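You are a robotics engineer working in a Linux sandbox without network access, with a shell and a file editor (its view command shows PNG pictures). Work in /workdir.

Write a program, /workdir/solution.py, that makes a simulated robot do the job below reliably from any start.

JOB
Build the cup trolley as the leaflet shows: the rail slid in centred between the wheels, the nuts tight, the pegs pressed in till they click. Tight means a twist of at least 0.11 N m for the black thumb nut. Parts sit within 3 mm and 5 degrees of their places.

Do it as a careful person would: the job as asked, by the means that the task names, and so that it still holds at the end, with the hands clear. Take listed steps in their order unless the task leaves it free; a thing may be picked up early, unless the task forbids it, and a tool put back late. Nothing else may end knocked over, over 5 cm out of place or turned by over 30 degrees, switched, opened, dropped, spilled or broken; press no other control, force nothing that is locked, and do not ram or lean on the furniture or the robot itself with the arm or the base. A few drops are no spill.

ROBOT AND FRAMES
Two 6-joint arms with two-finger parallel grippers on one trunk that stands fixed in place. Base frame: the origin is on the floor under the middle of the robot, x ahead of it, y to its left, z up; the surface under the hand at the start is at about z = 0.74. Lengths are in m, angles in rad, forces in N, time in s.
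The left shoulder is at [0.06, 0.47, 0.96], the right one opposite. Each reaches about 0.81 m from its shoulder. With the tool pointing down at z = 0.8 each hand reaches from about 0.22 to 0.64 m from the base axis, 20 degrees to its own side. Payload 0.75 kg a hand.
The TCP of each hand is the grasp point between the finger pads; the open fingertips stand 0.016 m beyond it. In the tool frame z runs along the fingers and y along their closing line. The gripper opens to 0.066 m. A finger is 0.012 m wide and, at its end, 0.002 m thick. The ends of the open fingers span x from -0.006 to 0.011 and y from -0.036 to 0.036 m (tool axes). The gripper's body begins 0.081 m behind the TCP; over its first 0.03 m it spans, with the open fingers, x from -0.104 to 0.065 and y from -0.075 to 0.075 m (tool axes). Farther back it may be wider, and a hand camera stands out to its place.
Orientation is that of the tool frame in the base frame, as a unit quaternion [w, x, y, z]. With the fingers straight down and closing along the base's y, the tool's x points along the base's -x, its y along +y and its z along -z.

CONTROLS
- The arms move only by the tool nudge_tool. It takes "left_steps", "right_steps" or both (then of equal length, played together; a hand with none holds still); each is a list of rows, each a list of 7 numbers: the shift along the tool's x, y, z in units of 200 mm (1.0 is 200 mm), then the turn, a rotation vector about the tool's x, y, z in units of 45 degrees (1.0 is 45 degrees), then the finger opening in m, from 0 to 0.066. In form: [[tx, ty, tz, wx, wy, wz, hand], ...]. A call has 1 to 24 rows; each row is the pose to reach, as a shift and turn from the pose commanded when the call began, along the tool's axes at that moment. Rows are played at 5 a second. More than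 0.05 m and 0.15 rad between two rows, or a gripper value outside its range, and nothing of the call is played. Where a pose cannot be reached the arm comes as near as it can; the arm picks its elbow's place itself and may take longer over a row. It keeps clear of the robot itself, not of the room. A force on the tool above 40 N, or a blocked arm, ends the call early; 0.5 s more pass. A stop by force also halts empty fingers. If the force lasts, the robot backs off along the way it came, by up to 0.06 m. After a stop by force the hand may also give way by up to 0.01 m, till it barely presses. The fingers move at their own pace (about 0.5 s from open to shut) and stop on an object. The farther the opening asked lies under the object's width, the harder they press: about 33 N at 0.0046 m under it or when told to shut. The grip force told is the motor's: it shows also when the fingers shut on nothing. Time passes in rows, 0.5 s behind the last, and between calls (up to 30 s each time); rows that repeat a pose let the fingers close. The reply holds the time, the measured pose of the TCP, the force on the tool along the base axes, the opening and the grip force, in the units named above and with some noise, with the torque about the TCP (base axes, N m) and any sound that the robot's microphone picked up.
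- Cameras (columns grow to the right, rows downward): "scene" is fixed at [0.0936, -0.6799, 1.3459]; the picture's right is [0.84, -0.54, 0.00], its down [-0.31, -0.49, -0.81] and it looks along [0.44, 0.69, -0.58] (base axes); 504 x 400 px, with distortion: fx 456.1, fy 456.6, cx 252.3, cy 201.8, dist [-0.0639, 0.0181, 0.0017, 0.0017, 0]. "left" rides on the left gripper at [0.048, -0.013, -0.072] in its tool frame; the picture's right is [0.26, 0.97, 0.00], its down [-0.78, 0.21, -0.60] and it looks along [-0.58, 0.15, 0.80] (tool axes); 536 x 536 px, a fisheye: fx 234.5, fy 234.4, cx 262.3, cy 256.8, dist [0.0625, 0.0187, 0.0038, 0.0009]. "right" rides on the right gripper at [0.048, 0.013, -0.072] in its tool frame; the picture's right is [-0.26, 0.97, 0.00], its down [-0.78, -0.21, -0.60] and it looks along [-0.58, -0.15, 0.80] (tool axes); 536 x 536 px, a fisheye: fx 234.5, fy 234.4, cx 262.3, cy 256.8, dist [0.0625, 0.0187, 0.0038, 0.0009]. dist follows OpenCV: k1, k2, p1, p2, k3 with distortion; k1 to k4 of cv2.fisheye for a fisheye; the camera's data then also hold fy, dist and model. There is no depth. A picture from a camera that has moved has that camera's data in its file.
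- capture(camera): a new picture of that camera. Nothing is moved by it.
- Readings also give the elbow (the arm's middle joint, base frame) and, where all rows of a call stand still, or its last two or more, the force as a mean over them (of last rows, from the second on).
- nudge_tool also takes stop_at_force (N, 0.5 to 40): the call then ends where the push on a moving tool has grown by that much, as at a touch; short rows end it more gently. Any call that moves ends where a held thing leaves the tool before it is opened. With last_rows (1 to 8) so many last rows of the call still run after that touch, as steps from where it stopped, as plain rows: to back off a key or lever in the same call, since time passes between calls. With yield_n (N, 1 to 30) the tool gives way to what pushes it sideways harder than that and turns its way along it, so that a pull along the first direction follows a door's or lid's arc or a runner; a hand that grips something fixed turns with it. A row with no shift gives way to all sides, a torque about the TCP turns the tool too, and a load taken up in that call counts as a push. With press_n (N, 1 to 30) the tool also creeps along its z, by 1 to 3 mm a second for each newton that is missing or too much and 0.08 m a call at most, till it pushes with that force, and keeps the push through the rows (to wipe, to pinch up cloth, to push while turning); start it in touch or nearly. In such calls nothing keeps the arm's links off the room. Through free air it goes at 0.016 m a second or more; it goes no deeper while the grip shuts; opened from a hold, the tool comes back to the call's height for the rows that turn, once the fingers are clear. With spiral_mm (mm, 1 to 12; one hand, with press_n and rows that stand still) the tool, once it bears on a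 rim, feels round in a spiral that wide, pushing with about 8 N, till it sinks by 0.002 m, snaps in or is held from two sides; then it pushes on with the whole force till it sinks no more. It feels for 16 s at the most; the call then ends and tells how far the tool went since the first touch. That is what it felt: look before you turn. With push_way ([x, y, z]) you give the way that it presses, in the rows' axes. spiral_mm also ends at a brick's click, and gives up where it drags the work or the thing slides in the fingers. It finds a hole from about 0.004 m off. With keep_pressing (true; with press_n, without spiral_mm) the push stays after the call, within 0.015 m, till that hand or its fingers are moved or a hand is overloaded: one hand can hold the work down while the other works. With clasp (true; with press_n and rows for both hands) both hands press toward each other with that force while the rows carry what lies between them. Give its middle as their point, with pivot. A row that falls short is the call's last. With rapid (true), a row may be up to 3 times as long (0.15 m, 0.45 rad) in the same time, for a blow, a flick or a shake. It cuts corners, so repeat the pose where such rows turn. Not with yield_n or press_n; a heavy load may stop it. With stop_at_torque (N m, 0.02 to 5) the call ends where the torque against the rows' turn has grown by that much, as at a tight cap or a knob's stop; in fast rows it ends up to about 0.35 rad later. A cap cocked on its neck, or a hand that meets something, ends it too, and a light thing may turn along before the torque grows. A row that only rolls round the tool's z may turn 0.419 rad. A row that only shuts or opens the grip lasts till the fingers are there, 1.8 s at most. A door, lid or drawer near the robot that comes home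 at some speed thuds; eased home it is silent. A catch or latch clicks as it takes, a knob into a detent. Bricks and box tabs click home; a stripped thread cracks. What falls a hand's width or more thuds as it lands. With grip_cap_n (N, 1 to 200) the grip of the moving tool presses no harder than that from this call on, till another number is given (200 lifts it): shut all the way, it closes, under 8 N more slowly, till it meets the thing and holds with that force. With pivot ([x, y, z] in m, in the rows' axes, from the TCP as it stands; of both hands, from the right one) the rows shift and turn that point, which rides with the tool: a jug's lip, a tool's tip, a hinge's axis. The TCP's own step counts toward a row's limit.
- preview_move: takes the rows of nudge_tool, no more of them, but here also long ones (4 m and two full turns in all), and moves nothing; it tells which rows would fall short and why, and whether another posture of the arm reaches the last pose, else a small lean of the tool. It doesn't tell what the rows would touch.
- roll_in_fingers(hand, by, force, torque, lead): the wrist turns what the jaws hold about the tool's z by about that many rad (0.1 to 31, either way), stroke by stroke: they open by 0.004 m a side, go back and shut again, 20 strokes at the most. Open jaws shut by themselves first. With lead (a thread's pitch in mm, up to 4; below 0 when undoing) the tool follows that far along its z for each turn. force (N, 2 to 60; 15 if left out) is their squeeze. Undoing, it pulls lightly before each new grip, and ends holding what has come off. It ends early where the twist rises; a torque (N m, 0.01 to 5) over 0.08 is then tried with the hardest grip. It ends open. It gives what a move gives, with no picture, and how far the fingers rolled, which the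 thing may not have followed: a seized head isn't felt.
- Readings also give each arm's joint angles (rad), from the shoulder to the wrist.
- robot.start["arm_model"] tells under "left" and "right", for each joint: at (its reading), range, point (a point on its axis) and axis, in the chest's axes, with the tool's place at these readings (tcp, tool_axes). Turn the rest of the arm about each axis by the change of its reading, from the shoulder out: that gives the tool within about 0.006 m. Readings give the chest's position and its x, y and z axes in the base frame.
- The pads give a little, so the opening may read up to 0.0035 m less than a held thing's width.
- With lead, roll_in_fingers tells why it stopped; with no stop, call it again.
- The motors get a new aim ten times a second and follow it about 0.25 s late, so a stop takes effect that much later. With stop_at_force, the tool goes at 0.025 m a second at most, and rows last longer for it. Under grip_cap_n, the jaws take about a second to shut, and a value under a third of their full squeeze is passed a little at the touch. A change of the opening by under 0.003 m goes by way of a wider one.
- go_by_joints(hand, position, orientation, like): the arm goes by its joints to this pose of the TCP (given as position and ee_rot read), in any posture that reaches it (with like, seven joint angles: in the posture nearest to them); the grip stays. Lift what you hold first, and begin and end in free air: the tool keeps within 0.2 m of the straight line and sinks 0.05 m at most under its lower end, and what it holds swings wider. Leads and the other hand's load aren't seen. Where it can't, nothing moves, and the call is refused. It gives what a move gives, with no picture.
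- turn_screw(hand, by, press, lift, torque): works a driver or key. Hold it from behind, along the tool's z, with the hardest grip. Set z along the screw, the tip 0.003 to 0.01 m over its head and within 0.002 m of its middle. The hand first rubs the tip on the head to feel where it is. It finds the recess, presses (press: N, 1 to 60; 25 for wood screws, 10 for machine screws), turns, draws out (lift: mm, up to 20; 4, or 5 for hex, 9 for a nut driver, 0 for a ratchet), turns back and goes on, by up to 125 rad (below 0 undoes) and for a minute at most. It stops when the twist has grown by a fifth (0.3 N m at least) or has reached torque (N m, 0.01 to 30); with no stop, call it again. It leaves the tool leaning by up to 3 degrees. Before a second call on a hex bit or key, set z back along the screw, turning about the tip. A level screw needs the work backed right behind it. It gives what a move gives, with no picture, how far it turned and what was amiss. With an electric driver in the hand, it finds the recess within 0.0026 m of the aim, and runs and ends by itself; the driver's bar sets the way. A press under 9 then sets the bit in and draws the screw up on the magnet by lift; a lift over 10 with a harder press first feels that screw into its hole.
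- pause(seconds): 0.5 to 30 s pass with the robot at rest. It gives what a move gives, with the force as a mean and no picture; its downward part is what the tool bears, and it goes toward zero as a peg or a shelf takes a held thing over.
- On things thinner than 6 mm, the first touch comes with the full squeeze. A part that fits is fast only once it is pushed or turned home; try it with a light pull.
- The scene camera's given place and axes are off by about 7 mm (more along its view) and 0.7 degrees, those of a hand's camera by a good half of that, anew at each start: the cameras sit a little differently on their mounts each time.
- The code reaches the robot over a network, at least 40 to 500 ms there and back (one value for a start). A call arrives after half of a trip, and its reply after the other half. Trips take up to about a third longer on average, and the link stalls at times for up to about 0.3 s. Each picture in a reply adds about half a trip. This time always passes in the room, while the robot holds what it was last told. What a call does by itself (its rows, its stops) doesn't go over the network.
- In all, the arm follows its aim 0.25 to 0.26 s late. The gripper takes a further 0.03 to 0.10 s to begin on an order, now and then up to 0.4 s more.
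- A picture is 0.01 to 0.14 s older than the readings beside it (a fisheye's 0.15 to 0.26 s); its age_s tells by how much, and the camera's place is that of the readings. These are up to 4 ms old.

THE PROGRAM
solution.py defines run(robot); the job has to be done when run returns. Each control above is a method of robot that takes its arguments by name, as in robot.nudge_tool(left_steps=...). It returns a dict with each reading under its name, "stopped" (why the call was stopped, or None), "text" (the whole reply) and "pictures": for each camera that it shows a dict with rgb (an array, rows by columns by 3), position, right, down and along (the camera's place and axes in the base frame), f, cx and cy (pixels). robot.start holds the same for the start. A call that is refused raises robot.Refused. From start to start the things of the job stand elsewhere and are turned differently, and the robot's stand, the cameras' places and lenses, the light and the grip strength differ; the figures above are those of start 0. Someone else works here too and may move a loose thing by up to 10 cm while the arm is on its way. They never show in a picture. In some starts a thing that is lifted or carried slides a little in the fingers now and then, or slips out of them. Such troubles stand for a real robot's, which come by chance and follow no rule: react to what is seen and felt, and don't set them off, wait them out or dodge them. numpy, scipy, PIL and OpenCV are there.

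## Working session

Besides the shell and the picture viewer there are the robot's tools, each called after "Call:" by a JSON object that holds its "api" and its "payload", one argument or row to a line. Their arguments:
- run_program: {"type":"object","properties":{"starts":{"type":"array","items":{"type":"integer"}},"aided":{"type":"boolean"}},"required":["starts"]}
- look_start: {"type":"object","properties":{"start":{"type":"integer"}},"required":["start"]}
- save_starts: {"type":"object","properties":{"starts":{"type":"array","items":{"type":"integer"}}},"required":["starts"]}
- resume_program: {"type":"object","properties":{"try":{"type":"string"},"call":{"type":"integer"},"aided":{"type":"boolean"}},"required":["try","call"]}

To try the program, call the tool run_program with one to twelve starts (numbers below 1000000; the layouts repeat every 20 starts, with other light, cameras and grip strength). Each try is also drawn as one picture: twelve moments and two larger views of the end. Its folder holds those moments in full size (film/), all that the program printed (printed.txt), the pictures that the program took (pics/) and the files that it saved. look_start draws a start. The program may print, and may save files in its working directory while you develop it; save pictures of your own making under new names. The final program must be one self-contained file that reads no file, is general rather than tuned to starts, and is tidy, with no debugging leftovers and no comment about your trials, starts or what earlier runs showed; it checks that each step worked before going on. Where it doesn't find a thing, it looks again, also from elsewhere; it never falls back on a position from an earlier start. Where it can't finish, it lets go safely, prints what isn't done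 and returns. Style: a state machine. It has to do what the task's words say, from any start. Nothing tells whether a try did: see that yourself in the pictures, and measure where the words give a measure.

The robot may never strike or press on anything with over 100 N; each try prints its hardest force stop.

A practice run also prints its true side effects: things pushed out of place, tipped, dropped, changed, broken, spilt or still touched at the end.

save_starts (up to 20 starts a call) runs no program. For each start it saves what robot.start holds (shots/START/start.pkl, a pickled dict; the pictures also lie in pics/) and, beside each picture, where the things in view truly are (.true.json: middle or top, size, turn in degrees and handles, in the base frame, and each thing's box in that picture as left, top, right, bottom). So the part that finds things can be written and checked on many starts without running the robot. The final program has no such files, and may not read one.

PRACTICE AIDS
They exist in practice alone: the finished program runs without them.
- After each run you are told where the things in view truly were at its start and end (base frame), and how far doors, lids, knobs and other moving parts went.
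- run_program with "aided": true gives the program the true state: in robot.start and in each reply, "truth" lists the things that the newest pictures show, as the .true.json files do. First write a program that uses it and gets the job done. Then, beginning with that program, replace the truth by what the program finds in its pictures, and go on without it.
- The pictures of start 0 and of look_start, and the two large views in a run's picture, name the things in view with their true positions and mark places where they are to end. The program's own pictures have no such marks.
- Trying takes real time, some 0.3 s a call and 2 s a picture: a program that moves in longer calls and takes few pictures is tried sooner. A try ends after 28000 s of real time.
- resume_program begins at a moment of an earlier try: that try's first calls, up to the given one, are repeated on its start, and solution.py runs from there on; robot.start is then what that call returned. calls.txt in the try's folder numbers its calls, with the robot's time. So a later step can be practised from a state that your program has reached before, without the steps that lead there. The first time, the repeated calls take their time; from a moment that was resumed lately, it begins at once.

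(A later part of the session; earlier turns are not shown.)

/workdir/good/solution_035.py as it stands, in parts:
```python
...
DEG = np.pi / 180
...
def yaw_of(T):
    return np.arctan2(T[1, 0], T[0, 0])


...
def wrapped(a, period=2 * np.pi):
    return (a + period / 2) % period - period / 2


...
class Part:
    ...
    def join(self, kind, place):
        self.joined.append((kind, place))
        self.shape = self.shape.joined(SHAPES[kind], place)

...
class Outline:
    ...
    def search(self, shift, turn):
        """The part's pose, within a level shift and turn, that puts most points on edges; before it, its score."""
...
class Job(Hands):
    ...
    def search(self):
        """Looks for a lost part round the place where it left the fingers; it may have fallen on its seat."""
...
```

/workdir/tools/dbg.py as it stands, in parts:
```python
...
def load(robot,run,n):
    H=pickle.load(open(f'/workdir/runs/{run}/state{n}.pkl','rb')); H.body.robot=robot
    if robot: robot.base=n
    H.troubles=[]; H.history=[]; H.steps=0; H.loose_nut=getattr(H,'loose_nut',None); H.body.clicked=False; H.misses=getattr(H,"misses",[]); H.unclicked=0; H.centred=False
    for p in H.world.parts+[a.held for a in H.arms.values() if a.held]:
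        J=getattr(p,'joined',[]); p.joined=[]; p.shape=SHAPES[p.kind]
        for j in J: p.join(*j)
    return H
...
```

```bash
cd /workdir; cp good/solution_035.py solution.py; export PYTHONPATH=$PYTHONPATH:/workdir/tools OMP_NUM_THREADS=1 OPENBLAS_NUM_THREADS=1
cat > /tmp/r13.py <<'E'
from dbg import *
import re
D=[]
for hand,P,op,t in pickle.load(open('/workdir/maps/chest.pkl','rb')):
    m=re.search(r"\(row (\d+): the arm would meet the robot's body; short by ([\d.]+) m",t)
    if m: k=int(m.group(1))-1; D.append((hand,P[k],op,True,k,float(m.group(2))))
    elif 'every row' in t: D.append((hand,P[-1],op,False,len(P),0))
pickle.dump(D,open('/tmp/chest.pkl','wb'))
rows=[]
for hand,T,op,hit,k,s in D:
    tilt=np.arccos(min(1,-T[2,2]))/DEG; rows.append((round(T[2,3],3),round(tilt),round(wrapped(yaw_of(T)+np.pi)/DEG),round(T[1,3]*1e3),round(T[0,3]*1e3),hand[0],hit,op))
for z in sorted({r[0] for r in rows}):
  for tl in (0,18,37):
    print(z,tl,' '.join(f"h{r[2]}y{r[3]}:{'' if r[6] else '<'}{r[4]}" for r in sorted(rows) if r[0]==z and r[1]==tl))
E
python3 /tmp/r13.py
```

```text
0.752 0 h-179y143:197 h-178y-32:197 h-170y-161:205 h-165y341:213 h-158y-69:221 h-149y262:229 h-148y284:229 h-137y351:237 h-132y-20:237 h-114y366:245 h-108y297:245 h-102y213:245 h-95y-339:245 h-88y318:245 h-84y-47:245 h-81y-274:245 h-76y27:245 h-69y336:245 h-63y-50:245 h-55y222:237 h-47y-221:237 h-40y335:229 h-24y-376:<237 h-24y26:237 h-23y26:237 h-2y373:237 h2y91:237 h6y218:237 h15y150:229 h18y27:237 h23y9:229 h23y319:229 h28y159:221 h64y-1:245 h70y-90:245 h74y-52:245 h106y-353:245 h167y52:213 h179y254:197
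0.752 18 h-103y-57:245 h-98y273:245 h-94y-39:245 h-82y65:253 h-69y-4:253 h-52y-123:253 h-42y-112:253 h-30y-77:253 h-27y219:253 h-27y222:253 h-16y107:261 h-11y143:261 h-6y-84:261 h10y156:253 h112y67:237
0.752 37 h-123y51:221 h-67y-124:269 h7y-66:277 h41y-16:277 h65y197:261 h82y1:253 h103y137:237 h106y57:237 h126y-14:213
0.77 0 h-137y190:229 h-104y93:237 h-103y359:237 h-83y51:237 h-77y60:237 h-32y-208:229 h-31y209:229 h-19y-370:<237 h-10y-40:213 h8y88:205 h15y-32:213 h23y246:221 h69y67:237 h74y-147:237 h106y48:237 h107y-35:237 h113y-198:237 h139y-367:<237
0.77 18 h-118y63:229 h-4y-186:261 h1y-182:261 h23y304:245 h47y86:253
0.77 37 h-91y-91:245 h-47y-79:269 h-14y72:269
0.79 0 h-164y261:213 h-139y27:229 h-93y336:229 h-84y147:229 h-61y-318:237 h-20y39:213 h-16y18:213 h1y162:197 h26y-194:221 h29y-352:221 h40y355:229 h50y-238:237 h58y109:237 h60y370:237 h85y253:229 h103y95:229
0.79 18 h-88y101:229 h-68y-116:245 h87y-25:237
0.79 37 h-77y60:245 h-69y-116:245 h-19y-19:269 h-2y-143:269 h49y-35:253 h82y-8:237 h92y-51:229 h116y-189:<229
0.82 0 h-156y169:205 h-150y239:205 h-137y315:213 h-88y168:221 h-86y136:221 h-69y-81:221 h-63y205:221 h-55y11:221 h-40y40:213 h-36y-96:213 h-10y-90:197 h-1y362:<221 h23y47:205 h51y384:<237 h63y-18:221 h69y376:<229 h89y-74:221 h90y-321:221 h147y-393:<237 h148y-362:<221 h154y-155:205 h175y201:189 h176y195:189
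0.82 18 h-89y-17:221 h-55y7:229 h-42y20:221 h-37y34:221 h32y-176:213 h59y-36:229 h101y-128:221
0.82 37 h-141y-129:205 h-110y5:213 h-107y103:213 h-80y120:229 h-26y93:229 h-25y-149:229 h-7y-207:213 h110y62:213
0.86 0 h-178y86:<141 h-167y-155:<141 h-167y-29:<141 h-160y306:<141 h-119y111:<141 h-112y264:<141 h-90y250:<141 h-63y380:<213 h-51y159:<141 h-27y167:<141 h-16y-118:<141 h-15y-296:<141 h1y331:<165 h4y-391:<221 h14y100:<141 h19y-130:<141 h39y-196:<141 h41y-241:<141 h41y-175:<141 h47y-251:<141 h57y16:<141 h60y307:<141 h144y-360:<197 h158y-374:<205 h159y14:<141 h164y-363:<197 h171y-281:<141
0.86 18 h-114y201:<141 h-95y293:<197 h-57y-79:<141 h47y95:<141 h100y-358:<229
0.86 37 h-136y-30:<141 h-103y-192:<141 h-102y190:<141 h-93y-72:<141 h-92y82:<141 h-32y20:<141 h-12y156:<141
0.9 0 h-129y40:<141 h-126y122:<141 h-98y309:<141 h-93y-60:<141 h-85y70:<141 h-72y351:<141 h-49y310:<141 h-44y100:<141 h-32y220:<141 h-20y150:<141 h-11y272:<141 h-1y-98:<141 h1y-71:<141 h4y45:<141 h7y-40:<141 h8y-341:<141 h14y-110:<141 h18y108:<141 h20y120:<141 h24y227:<141 h49y-62:<141 h52y310:<141 h53y252:<141 h68y63:<197 h75y-154:<141 h82y400:<189 h105y48:<141 h126y-219:<141 h145y-2:<141 h150y-271:<141 h169y-120:<141 h170y-239:<141 h170y122:<141
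0.9 18 h-74y188:<141 h-68y328:<213 h-48y-49:<141 h1y174:<141 h7y344:<197 h12y-130:<141 h48y17:<141 h110y112:<141
0.9 37 h-101y351:<213 h-92y163:<141 h-64y190:<141 h-18y-9:<141 h-15y55:<141 h1y0:<141 h58y-233:<237 h103y102:<141 h107y54:<141 h135y37:<141
0.95 0 h-163y1:<141 h-145y389:<141 h-142y368:<141 h-130y113:<141 h-114y293:<141 h-96y366:<141 h-89y182:<141 h-29y110:<141 h-10y160:<141 h17y128:<141 h24y357:<141 h38y-4:<141 h54y-32:<141 h57y46:<141 h57y307:<141 h59y224:<141 h70y-46:<141 h79y-203:<141 h110y393:<197
0.95 18 h-130y83:<141 h-128y-59:<141 h-92y22:<141 h-83y264:<141 h-41y269:<141 h-38y-35:<141 h-26y225:<141 h-7y-30:<141 h2y297:<141 h50y-229:<141 h120y104:<141
0.95 37 h-45y214:<141 h-7y8:<141 h37y-174:<141 h81y80:<141 h114y147:<141
```

```bash
cd /workdir && ls && ls src good tools && cmp solution.py good/solution_035.py && echo same && wc -l solution.py src/*.py && diff -r src src_035 && echo srcsame
```

```text
__pycache__
det.py
good
hand.py
lib.py
maps
mem.log
mock
pics
runs
shots
solution.py
src
src_035
src_ctx10
src_ctx11
src_ctx4
src_ctx6
src_ctx7
src_ctx8
src_ctx9
start0
tools
v
vis.py
good:
solution_035.py

src:
__pycache__
cam.py
det.py
geo.py
hands.py
job.py
kin.py
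kit.py
motion.py
plan.py
survey.py
world.py

tools:
__pycache__
ba.py
ba2.py
beam.py
build.py
cal1.py
cal2.py
cal3.py
cal4.py
cal5.py
cal6.py
cal7.py
chroma.py
cl.py
comp.py
cover.py
cw.py
d73.py
dbg.py
det_old.py
dettest.py
dev.py
dropper.py
du.py
dv.py
ed.py
fing.py
fing2.py
fr.py
fr2.py
fr3.py
fr4.py
fr5.py
gr1.py
gr2.py
held2.py
hold1.py
hs.py
hunt1.py
hunt2.py
lag.py
lay.py
lg.sh
maps.py
memlog.sh
mo1.py
mo2.py
mo3.py
mo4.py
mo5.py
mock.py
mont.py
path1.py
pk.py
pl1.py
pv.py
rl.py
rl2.py
ro.py
rp1.py
rp2.py
runner.py
sk.py
slips.py
st1.py
st2.py
st3.py
st4.py
stat1.py
sv.py
sv2.py
sv3.py
sv4.py
sv5.py
tb.sh
tru1.py
tru2.py
tru3.py
vis_old.py
z1.py
zm.py
zoom.py
same
  2354 solution.py
   157 src/cam.py
   127 src/det.py
   235 src/geo.py
   226 src/hands.py
   617 src/job.py
    81 src/kin.py
    36 src/kit.py
   202 src/motion.py
   268 src/plan.py
   215 src/survey.py
   234 src/world.py
  4752 total
Binary files src/__pycache__/cam.cpython-313.pyc and src_035/__pycache__/cam.cpython-313.pyc differ
Binary files src/__pycache__/job.cpython-313.pyc and src_035/__pycache__/job.cpython-313.pyc differ
Binary files src/__pycache__/kit.cpython-313.pyc and src_035/__pycache__/kit.cpython-313.pyc differ
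Binary files src/__pycache__/world.cpython-313.pyc and src_035/__pycache__/world.cpython-313.pyc differ
```

```bash
cd /workdir && cat src/plan.py
```

```text
from motion import *


# ---------------------------------------------------------------- where the hand may stand

REACH, UPRIGHT, FARTHEST = 0.592, 0.582, 0.73  # from the shoulder: of the wrist, and of upright and of tilted fingers
DETOUR = 20
TILTS = np.array([0, 10, 18, 25, 31, 37, 43, 48]) * DEG
HEADINGS = np.arange(24) * 15 * DEG
GRIPS = {  # in mm: width, room on each side, height of the pinch, its depth in the fingers, lowest place of the tips
    "plate": (57.9, 4, 47, 7, 40), "axle": (9.7, 9, 25, 10, 14),
    "spacer": (16.6, 7, 5, 3.5, 1.5), "wheel": (36, 6, 8, 5, 1.5),
    "rail": (20, 7, 11, 8, 2), "deck": (39.4, 8, 18, 6, 11.5), "nut": (20, 7, 8.5, 5.5, 2),
    "pad": (55.6, 5.2, 10, 7, 2.5), "peg": (12, 4, 32, 8, 20)}


def opening_for(kind):
    return min(OPEN, (GRIPS[kind][0] + 2 * GRIPS[kind][1]) * MM)


def grasp_pose(kind, p, heading, tilt):
    """The tool's pose for pinching a part above the point p of its base."""
    _, _, height, depth, lowest = GRIPS[kind]
    height = max(height, lowest + 6 * np.sin(tilt) + depth * np.cos(tilt))
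    across = 0 if kind == "nut" and tilt == 0 else 3.5
    return pointing(p + height * MM * UP, heading, tilt) @ frame(-MM * np.array([across, 0, 16 - depth]))


def hand_points(opening):
    """Points on the underside of the hand, in the tool's frame."""
    cuts = np.array([(16, -5, 11, 0, 3), (0, -7, 13, 0, 10), (-20, -14, 17, 2, 19), (-40, -21, 25, 4, 25), (-60, -26, 28, 6, 25)])
    cuts = np.r_[cuts, (cuts[1:] + cuts[:-1]) / 2]
    finger = MM * np.array([(x, y, z) for z, x0, x1, y0, y1 in cuts for x in (x0, (x0 + x1) / 2, x1) for y in (y0, y1)])
    body = [(x, y, -81) for x in np.linspace(-104, 65, 15) for y in np.linspace(-75, 75, 13)]
    body += [(x, y, z) for x in (-104, 70) for y in np.linspace(-75, 75, 5) for z in (-115, -160)]
    body += [(x, y, -66) for x in (40, 52, 64) for y in (-24, -8, 8, 24)]
    return np.vstack(both_fingers(finger, opening) + [MM * np.array(body)])


def underside(part):
    """Points on the underside of a part, in its own frame."""
    P = np.c_[bench_grid((-0.12, -0.056), (0.121, 0.057), 8 * MM).reshape(-1, 2), np.zeros(31 * 15)]
    return P[part.shape.distance(P) < 4 * MM]


def clearances(P, things):
    """For each of several sets of points, how near it comes to each thing."""
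    low, high = P.reshape(-1, 3).min(0)[:2], P.reshape(-1, 3).max(0)[:2]
    near = [thing for thing in things if not isinstance(thing, Part)
            or norm(thing.xy - np.clip(thing.xy, low, high)) < thing.radius + 0.02]
    return np.array([thing.distance(P).min(-1) for thing in near])


def strain(hand, T):
    """How awkward a pose is for an arm; infinite if it is out of reach."""
    q, stretch = inverse(hand, T), norm(wrist(hand, T))
    if not 0.2 < stretch < REACH or q[1] > 67 * DEG or not 10 * DEG < q[4] < 105 * DEG or abs(q[5]) > 140 * DEG:
        return np.inf
    return 2 * ramp(stretch, 0.56, REACH) ** 2 + 3 * ramp(q[1], 64.5 * DEG, 67 * DEG) ** 2 + 0.25 * q[5] ** 2 + 0.5 * q[3] ** 2


def stance_cost(hand, poses, points, things):
    """The cost of each of some poses of the tool, by reach, tilt and the room round the hand."""
    costs = np.array([max(strain(hand, T), strain(hand, raised(T, 0.07)))
                      + 2.5 * (np.arccos(np.clip(-T[2, 2], -1, 1)) / (30 * DEG)) ** 2 for T in poses])
    able = np.flatnonzero(np.isfinite(costs))
    if len(able):
        P = np.array([apply(poses[k], points) for k in able])
        room = clearances(P, things)
        costs[able] += np.sum(4 * ramp(room, 12 * MM, 0) ** 2 + 30 * ramp(room, 1 * MM, -4 * MM), 0)
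        costs[able[(room[-1] < -2 * MM) | (P[..., 2].min(1) < TABLE - MM)]] = np.inf
    return costs


def stance_costs(hand, kind, base, things, tilts=TILTS, headings=HEADINGS):
    """The cost of pinching a part that has a pose, for each tilt and heading of the tool in the part's frame."""
    poses = [base @ grasp_pose(kind, np.zeros(3), heading, tilt) for tilt in tilts for heading in headings]
    return stance_cost(hand, poses, hand_points(opening_for(kind)), things).reshape(len(tilts), len(headings))


Move = namedtuple("Move", "cost hand grip grasp goal", defaults=[None] * 4)


def holds(part):
    """The grips, spots and headings for pinching a part; the plate across the two studs at one end, or by one axle."""
    if part.kind == "plate":
        return [("plate", spot * (1, 0, 0), HEADINGS[::12]) for spot in STUDS[::2]] + [
            ("axle", spot, HEADINGS) for spot in STUDS if not part.has("wheel")]
    if part.kind == "rail":
        return [("rail", np.array([-RAIL_GRIP, 0, 0]), HEADINGS[:1])]
    return [(part.kind, np.zeros(3), HEADINGS)]


def best_move(part, goal, things, tilts=TILTS):
    """The easiest way for one hand to pick a part up and take it to a pose; the ground is the last of the things."""
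    best, others = Move(np.inf), [thing for thing in things if thing is not part]
    for hand in SIDE:
        for grip, spot, headings in holds(part):
            start = stance_costs(hand, grip, part.pose @ frame(spot), others, tilts, headings) + 25 * (grip == "axle")
            for end in [goal, goal @ frame(R=rot_z(np.pi))][:1 + (part.kind == "deck")]:
                if start.min() >= best.cost:
                    break
                finish = stance_costs(hand, grip, end @ frame(spot), others, tilts, headings)
                costs = start + (finish.min(1, keepdims=True) if part.kind in ROUND else finish)
                i, j = np.unravel_index(costs.argmin(), costs.shape)
                if part.kind in ROUND:
                    end = end @ frame(R=rot_z(headings[finish[i].argmin()] - headings[j]))
                if costs[i, j] < best.cost:
                    best = Move(costs[i, j], hand, grip, grasp_pose(grip, spot, headings[j], tilts[i]), end)
    return best


def free_places(part, things, ground, reserved):
    """Poses on the table where a part would have room, away from reserved points."""
    xy = bench_grid((0.26, -0.36), (0.6, 0.33), 0.02).reshape(-1, 2)
    yaw = yaw_of(part.pose)
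    P = at_height(xy, 0)[:, None] + underside(part)[::1 if part.kind in ROUND else 3] @ rot_z(yaw).T
    room = np.min([thing.distance(P).min(1) for thing in things if thing is not part], 0)
    room = np.minimum(room, ground.cells(ground.inside, P[..., :2]).min(1) - 0.01)
    if len(reserved):
        room = np.minimum(room, cKDTree(reserved[:, :2]).query(P[..., :2])[0].min(1) + 0.01)
    return [(on_table(*p, yaw), 4 * ramp(d, 0.04, 0.02)) for p, d in zip(xy, room) if d > 0.02]


def best_stop(part, goal, things, ground, reserved, tilts=TILTS):
    """A move to a free place from which the part can be taken on to its goal, at worst by a second stop; before it, the cost."""
    others, offers = [thing for thing in things if thing is not part], []
    givers = {hand: min(stance_costs(hand, grip, part.pose @ frame(spot), others, TILTS, headings).min()
                        for grip, spot, headings in holds(part)) for hand in SIDE}
    takers = [hand for hand in SIDE if np.isfinite(stance_costs(hand, part.kind, goal, [ground], tilts).min())]
    for place, cost in free_places(part, things, ground, reserved):
        far = {hand: norm(place[:2, 3] - shoulder(hand)[:2]) for hand in SIDE}
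        give = [givers[hand] + 12 * ramp(far[hand], 0.58, 0.72) ** 2 for hand in SIDE if far[hand] < FARTHEST]
        take = [8 * ramp(far[hand], 0.52, 0.62) + DETOUR * (far[hand] > UPRIGHT + HAND * np.sin(tilts[-1]))
                for hand in takers if far[hand] < FARTHEST]
        if give and take:
            offers.append((cost + min(give) + min(take) + 6 * norm(place[:2, 3] - part.xy), cost, place))
    best, tried = (np.inf, Move(np.inf)), []
    for _, cost, place in sorted(offers, key=lambda offer: offer[0]):
        if len(tried) < (5 if best[0] < DETOUR else 25) and all(norm(place[:2, 3] - xy) > 0.035 for xy in tried):
            tried.append(place[:2, 3])
            first = best_move(part, place, things)
            if first.cost + cost < best[0]:
                again = DETOUR + min(stance_costs(hand, part.kind, place, others).min() for hand in takers)
                cost += first.cost + min(again, best_move(Part(part.kind, place), goal, others, tilts).cost)
                best = (cost, first) if cost < best[0] else best
    return best


def way_over(A, B, hand, points, things, margin, step):
    """Poses from A to B: straight up, across as low as is safe, and straight down."""
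    start, end = inverse(hand, A), inverse(hand, B)
    n = 2 + int(max(norm(B[:3, 3] - A[:3, 3]) / step, np.abs(end - start).max() / (3.5 * step)))
    across = [frame(p, forward(hand, q)[:3, :3]) for p, q in zip(np.linspace(A[:3, 3], B[:3, 3], n), np.linspace(start, end, n))]
    for height in np.arange(min(A[2, 3], B[2, 3]), TABLE + 0.3, 0.01):
        level = [raised(T, max(0, height - T[2, 3])) for T in across]
        P = np.array([apply(T, points) for T in level])
        P = np.vstack([P, (P[1:] + P[:-1]) / 2])
        if min(clearances(P, things).min(), P[..., 2].min() - TABLE) > margin:
            break
    return line(A, level[0], step) + level[1:] + line(level[-1], B, step)


# ---------------------------------------------------------------- where the trolley is built

CHEST = 0.185
RAIL_GRIP, RAIL_START = 42 * MM, -0.197
BOTHER = {"holder": np.inf, "deck": 25, "rail": 25, "pad": 3, "nut": 3, "spacer": 3, "wheel": 3}


def zone(pose, x0, x1, half):
    """Points on the table that fill a strip along a pose's x."""
    xy = bench_grid((x0, -half), (x1 + MM, half + MM), half / round(half / 0.008)).reshape(-1, 2)
    return apply(pose, np.c_[xy, np.zeros(len(xy))])


def stand(station, margin):
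    """The table under the finished trolley."""
    return np.vstack([zone(station, -0.076 - margin, 0.076 + margin, 0.05 + margin),
                      zone(station, -0.11 - margin, 0.11 + margin, 0.01 + margin)])


def lane(station, margin):
    """The table under the rail as it comes in."""
    return zone(station, RAIL_START - 0.11 - margin, -0.08, 0.02 + margin)


def slide_way(start, station, bend=0.0):
    """The plate's poses as it slides to the station, turning as little as may be; the way may be bent to one side."""
    turn = wrapped(yaw_of(station) - yaw_of(start), np.pi)
    way = line(start, on_table(*station[:2, 3], yaw_of(start) + turn), 0.012 / (1 + abs(bend)), 0.1)
    aside = np.r_[bend * np.cross(UP, gap(start, station)[:3]), 0, 0, 0]
    return [nudged(T, aside * np.sin(np.pi * k / len(way))) for k, T in enumerate(way, 1)]


def track(way, margin):
    """The table over which the plate slides."""
    under = zone(frame(), -0.075 - margin, 0.075 + margin, 0.042 + margin)
    return np.vstack([apply(T, under) for T in way])


def in_the_way(way, station, parts, margin):
    """The parts that lie on the plate's way or where the trolley is to stand, or would be left where the rail comes in."""
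    taken, feed = np.vstack([stand(station, margin), track(way, 0.7 * margin)]), lane(station, margin)

    def lies_on(part, P):
        P = P[norm(P[:, :2] - part.xy) < part.radius]
        return len(P) and part.distance(P).min() < 0

    return [part for part in parts if part.kind in BOTHER
            and (lies_on(part, taken) or part.kind not in ("spacer", "wheel", "rail") and lies_on(part, feed))]


def best_way(start, station, parts, ground, margin):
    """The plate's way to a station for which least has to be moved aside; before it, its cost."""
    def bother(way):
        return sum(BOTHER[part.kind] for part in in_the_way(way, station, parts, margin))

    least, best = bother([station]), (np.inf, None)
    for bend in (0, 0.1, -0.1, 0.2, -0.2, 0.35, -0.35):
        cost, way = 20 * abs(bend), slide_way(start, station, bend)
        if cost + least < best[0] and (not bend or ground.cells(ground.inside, track(way, 0)[:, :2]).min() > 4 * MM):
            best = min(best, (cost + bother(way), way), key=lambda offer: offer[0])
    return best


def lean_costs(hand, P, margin, most):
    """What it costs to tilt the tool so far that it reaches points."""
    far = norm(P[:, :2] - shoulder(hand)[:2]) + margin
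    lean = np.arcsin(ramp(far, UPRIGHT, UPRIGHT + HAND))
    return np.where(lean <= most, 0.6 * ramp(far, 0.555, UPRIGHT) + 2 * (lean / (30 * DEG)) ** 2, np.inf)


def station_strain(station, margin):
    """How hard the work is at a station: wheels and rail come from the right, deck, nuts and pegs from the left."""
    studs, around = apply(station, STUDS), apply(station, np.r_[PEG_HOLES, -PEG_HOLES])
    wheels = np.minimum(lean_costs("right", studs, margin, 34 * DEG), 3.5 + lean_costs("left", studs, margin, 30 * DEG))
    nuts = np.minimum(lean_costs("left", studs, margin, 0), 4 + lean_costs("right", studs, margin, 0))
    pegs = np.minimum(lean_costs("left", around, margin, 25 * DEG), 3 + lean_costs("right", around, margin, 25 * DEG))
    deck = min(lean_costs("left", station[None, :3, 3], margin, 25 * DEG)[0], 25)
    cost = 2 * wheels.sum() + deck + nuts.sum() + pegs.sum()
    if not np.isfinite(cost) or lane(station, margin)[:, 0].min() < CHEST + 2 * margin:
        return np.inf
    return cost + min(feed_strain(station, tilt, margin) for tilt in TILTS[:4])


def feed_strain(station, tilt, margin):
    """How hard it is for the right arm to bring the rail in with a tilt of the tool."""
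    return 4 * (tilt / (30 * DEG)) ** 2 + max(
        strain("right", grasp_pose("rail", apply(station, (x, 0, 0.019)), yaw_of(station), tilt))
        for x in (RAIL_START - RAIL_GRIP, -0.08 + 2.5 * margin))


def choose_station(plate, world, ground):
    """The place for the plate that makes the work easiest."""
    places = [on_table(x, y, yaw) for x in np.arange(0.30, 0.49, 0.01) for y in np.arange(-0.17, 0.19, 0.01)
              for yaw in np.arange(40, 151, 10) * DEG]
    best = (np.inf, None)
    for cost, place in sorted(((station_strain(place, 8 * MM), place) for place in places), key=lambda offer: offer[0]):
        inside = ground.cells(ground.inside, zone(place, -0.076, 0.076, 0.05)[:, :2]).min()
        cost += 6 * ramp(inside, 0.05, 0.015) ** 2
        if cost < best[0] and inside > 0.012 and ground.distance(lane(place, 0.015)).min() > 0:
            cost += best_way(plate.pose, place, world.parts, ground, 16 * MM)[0]
            cost += sum(3 * ramp(peg.distance(stand(place, 0)).min(), 0.05, 0.015) for peg in world.of_kind("peg"))
            best = min(best, (cost, place), key=lambda offer: offer[0])
    if best[1] is None:
        raise Trouble("there is no room to build the trolley")
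    return best[1]
```

```bash
cd /workdir && cat src/hands.py
```

```text
from plan import *


# ---------------------------------------------------------------- looking, picking and putting

LOOKOUTS = [  # x, y to the hand's own side, z, and the tool's tilt and turn in degrees
    (0.28, 0.33, 0.97, 0, -45), (0.37, 0.33, 0.97, 0, 20), (0.52, 0.29, 0.97, 5, 0), (0.50, 0.10, 0.97, 15, 35), (0.36, 0.07, 0.96, 5, 0)]
ASIDES = [(0, 0, 0, 0, 0), (-0.03, 0.06, 0.02, 0, -35), (0.01, -0.02, -0.04, 5, 18)]
PLAY = {  # how far a part may have moved in the fingers, in mm and degrees along the tool's axes: as a rule, and after a slip
    "rail": ((0.05, 0.4, 0.05, 0.02, 1.5, 0.7), (4, 0.5, 4, 0.02, 10, 3)),
    "deck": ((2, 0.5, 1, 1, 2, 2), (4, 0.5, 4, 2, 10, 6)),
    "peg": ((0.15, 0.4, 0.05, 0.3, 3, 0.1), (2, 0.5, 3, 0.3, 10, 0.1)),
    "ring": ((1.5, 0.2, 1, 0.1, 0.1, 0.1), (3, 0.2, 3, 0.1, 0.1, 0.1))}


def lookout(hand, x, y, z, tilt=0, turn=0):
    p = (x, y * SIDE[hand], z)
    return pointing(p, bearing(hand, p) + turn * DEG * SIDE[hand], tilt * DEG)


class Hands:
    """What the robot can do with the parts on its table."""

    def __init__(self, robot):
        self.world = World()
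        self.body = Body(robot, self.world)
        self.arms, self.ground = self.body.arms, None
        self.lost, self.misses = None, []

    def things(self):
        return self.world.parts + ([self.ground] if self.ground else [])

    # -- moving about

    def travel(self, arm, T, opening=None):
        """Takes the hand over everything on the table to a pose."""
        if not arm.reaches(T):
            raise Trouble("the hand doesn't reach so far")
        points, margin, step = hand_points(max(arm.width, opening or 0)), 0.02, 0.035
        if arm.held:
            points = np.vstack([points, apply(arm.grasp, underside(arm.held))])
            margin, step = (0.022, 0.03) if arm.held.kind in ROUND else (0.035, 0.02)
        way = way_over(arm.tool, T, arm.hand, points, self.things(), margin, step) if self.ground else line(arm.tool, T, 0.04)
        if opening is not None:
            arm.opening = opening
        if not self.body.follow(arm, way):
            raise Trouble("the arm was stopped on its way")

    def park(self, arm):
        T = lookout(arm.hand, 0.28, 0.42, 0.98)
        if norm(gap(arm.tool, T)[:3]) > 0.05:
            self.travel(arm, T)

    def use(self, hand):
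        """Gives an arm the table to itself."""
        for arm in self.arms.values():
            if arm.hand != hand:
                self.park(arm)
        return self.arms[hand]

    # -- looking

    def look_round(self, aside):
        """Pictures of the whole table from both hands, with the marks of parts in them."""
        views = []
        gc.collect()
        for hand, order in (("right", 1), ("left", -1)):
            arm, seen = self.use(hand), []
            self.body.retrack(arm)
            for place in LOOKOUTS[::order]:
                self.travel(arm, lookout(hand, *np.add(place, aside)), OPEN)
                seen.append(self.body.snap(arm))
            if not self.ground:
                arm.calibration.mount = fit_mount(seen, nominal_mount(hand))
            views += seen[::-order]
        for view in views:
            view.mask_hand(self.world.arms[view.hand].mount, OPEN)
            self.world.locate(view)
            view.colours, plan = colours(view), Plan(view)
            view.marks = [Mark(view, kind, *found) for kind in LOOKS for found in plan.find(kind, LIKELY)]
        return views

    def look_closely(self, xy, *loose):
        """Pictures of one place from three sides."""
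        arm, views = self.use(min(SIDE, key=lambda hand: norm(xy - shoulder(hand)[:2]))), []
        self.body.retrack(arm)
        for aside in ((-0.02, -0.06, 0), (-0.02, 0.06, 0), (-0.09, 0, 0)):
            p = at_height(xy, 0.15) + rot_z(bearing(arm.hand, xy)) @ aside
            poses = [pointing(p, bearing(arm.hand, p), tilt) for tilt in TILTS]
            self.travel(arm, poses[stance_cost(arm.hand, poses, hand_points(OPEN), self.things()).argmin()], OPEN)
            views.append(self.look(arm, *loose))
        return views

    def look(self, arm, *loose):
        """Takes a picture and fits the map to it; loose parts may have shifted a little."""
        world, view = self.world, self.body.snap(arm)
        held = [arm.held] if arm.held else []
        for part in held:
            part.pose = view.tool @ arm.grasp
        for part in loose:
            world.add(part, (3 * MM, 3 * MM, 3 * DEG))
        for peg in [part for part in held + list(loose) if part.kind == "peg"]:
            view.unmask(apply(peg.pose, (0, 0, 61 * MM)), 6 * MM)
        world.solve([view], world.outlines(view, held), (9, 7, 5, 4, 3))
        for outline in world.outlines(view, held):
            if outline.part in loose and outline.support() < 0.6:
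                self.find_again(outline, held)
        outlines = [outline for outline in world.outlines(view, held) if outline.support() > 0.35]
        world.solve([view], outlines, (3, 2, 2))
        world.commit()
        arm.calibration.slip = view.slip
        view.support = {outline.part: outline.support() for outline in outlines}
        if arm.held:
            self.see_held(arm, view)
        return view

    def find_again(self, outline, held):
        """Looks for a part a little farther off, and takes that place if it fits clearly better."""
        world, view, part = self.world, outline.view, outline.part
        before, support = part.pose, outline.support()
        part.pose = outline.search(12 * MM, 14 * DEG * (part.radius > 0.1))[1]
        spread = (3 * MM, 3 * MM, MM, 1e-4, 1e-4, 3 * DEG)
        if fit_alone([view], part, world.parts + held, part.pose, spread, (5, 4, 3, 2)) < support + 0.08:
            part.pose = before
        else:
            part.pose = raised(part.pose, before[2, 3] - part.pose[2, 3])
            world.add(part, (3 * MM, 3 * MM, 3 * DEG))
            world.solve([view], world.outlines(view, held), (5, 4, 3))

    def see_held(self, arm, view):
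        """Finds how the part lies in the fingers: much as before, unless a slip fits the picture clearly better."""
        part, fits = arm.held, []
        pinch = view.tool @ frame((3.5 * MM, 0, (16 - GRIPS[part.kind][3]) * MM))
        steady, slipped = np.array(PLAY.get(part.kind, PLAY["ring"])) * np.repeat((MM, DEG), 3)
        near = [(x, z) for z in (0, -2, 2) for x in (0, -1.5, 1.5, -3, 3)] if part.kind in RINGS else [(0, 0)]
        tries = [(x, z, steady, (5, 4, 3, 3, 2, 2), 0.02 * np.hypot(x, z)) for x, z in near]
        tries += [(x, z, slipped, (12, 9, 7, 5, 4, 3, 2, 2), 0.18) for z in (0, 5) for x in (0, -4, 4)]
        across = -apply(arm.grasp, GRIPS[part.kind][2] * MM * UP)[1] * (part.kind in ROUND)
        for x, z, spread, reaches, doubt in tries:
            aside = np.r_[view.tool[:3, :3] @ (x * MM, across, z * MM), 0, 0, 0]
            part.pose = nudged(view.tool @ arm.grasp, aside)
            support = fit_alone([view], part, [], nudged(pinch, aside), spread, reaches)
            fits.append((support - doubt, support, part.pose))
            if support > 0.8:
                break
        _, view.held, part.pose = max(fits, key=lambda fit: fit[0])
        if view.held < 0.3 or not self.holds(arm, part.kind):
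            raise Trouble(f"the {part.kind} isn't properly in the fingers")
        arm.grasp = inv(view.tool) @ part.pose

    # -- picking and putting

    @staticmethod
    def holds(arm, kind):
        return abs(arm.width - (GRIPS[kind][0] - 1) * MM) < 4 * MM

    def take_hold(self, part, move):
        """Closes the fingers on a part; gives the arm."""
        if move.hand is None:
            raise Trouble(f"no way to move the {part.kind}")
        arm, body = self.use(move.hand), self.body
        body.retrack(arm)
        self.travel(arm, raised(part.pose @ move.grasp, 0.04), opening_for(move.grip))
        view = self.look(arm, part)
        if view.support.get(part, 0) < 0.45 and len(Outline(view, part, self.world.parts).P) > 15:
            self.misses.append(Part(part.kind, part.pose))
            raise Trouble(f"the {part.kind} isn't where it was")
        T = part.pose @ move.grasp
        body.follow(arm, line(arm.tool, raised(T, 0.025)) + line(raised(T, 0.025), T, 0.007))
        body.reach(arm, T, 1.3 * MM, 1.2 * MM, 4)
        print("   at", gap(T, arm.tool)[:3] / MM)  # dev
        body.grip(arm, 0, 2)
        if part.kind not in RINGS:
            self.look(arm, part)
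        self.world.remove(part)
        arm.held, arm.grip, arm.grasp = part, move.grip, inv(arm.tool) @ part.pose
        if not self.holds(arm, move.grip):
            raise Trouble(f"the fingers missed the {part.kind}")
        return arm

    def pick(self, part, move):
        arm = self.take_hold(part, move)
        if part.kind == "deck":
            self.draw_near(arm)
        self.body.lift(arm, 0.03 if part.kind in ROUND else 0.045, 0.008)
        return arm

    def draw_near(self, arm):
        """Slides a heavy part over the table, by the clearest way, to where the arm can lift it."""
        xy, P = arm.held.xy, apply(arm.held.pose, underside(arm.held))
        excess = norm(xy - shoulder(arm.hand)[:2]) - 0.585
        if excess > 0.01:
            ways = [-excess / np.cos(a) * rot_z(bearing(arm.hand, xy) + a)[:, 0] for a in np.arange(-45, 46, 15) * DEG]
            way = max(ways, key=lambda d: min(clearances(np.array([P + d / 2, P + d]), self.things()).min(), 0.01) - 0.1 * norm(d))
            self.body.go(arm, nudged(arm.tool, np.r_[way + 2 * MM * UP, 0, 0, 0]), 0.008, free=False)

    def let_go(self, arm):
        """Opens the fingers and takes them straight up; the part counts as lost till it is seen in its place."""
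        self.lost, arm.held = arm.held, None
        self.lost.pose = arm.tool @ arm.grasp
        self.body.grip(arm, opening_for(arm.grip), 2)
        self.body.lift(arm, 0.04)
        return self.lost

    def put(self, arm, place):
        """Sets the held part down on the table."""
        self.travel(arm, raised(place, 0.04) @ inv(arm.grasp))
        self.body.go(arm, raised(place, -0.5 * MM) @ inv(arm.grasp), 0.006, free=False)
        self.leave(arm)

    def leave(self, arm):
        """Lets go of a part that stands on the table, and looks where it is."""
        part = self.let_go(arm)
        part.pose = on_table(*part.xy, yaw_of(part.pose))
        if self.look(arm, self.world.add(part)).support.get(part, 0) < 0.45:
            raise Trouble(f"the {part.kind} isn't where it was put")
        self.lost = None

    def slide(self, plate, move, way):
        """Pulls the plate over the table, as it is too heavy to lift at arm's length."""
        arm = self.take_hold(plate, move)
        self.body.follow(arm, [T @ inv(arm.grasp) for T in line(plate.pose, way[0], 0.012) + way[1:]], free=False)
        self.leave(arm)

    def shift(self, part, move):
        self.put(self.pick(part, move), move.goal)
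```

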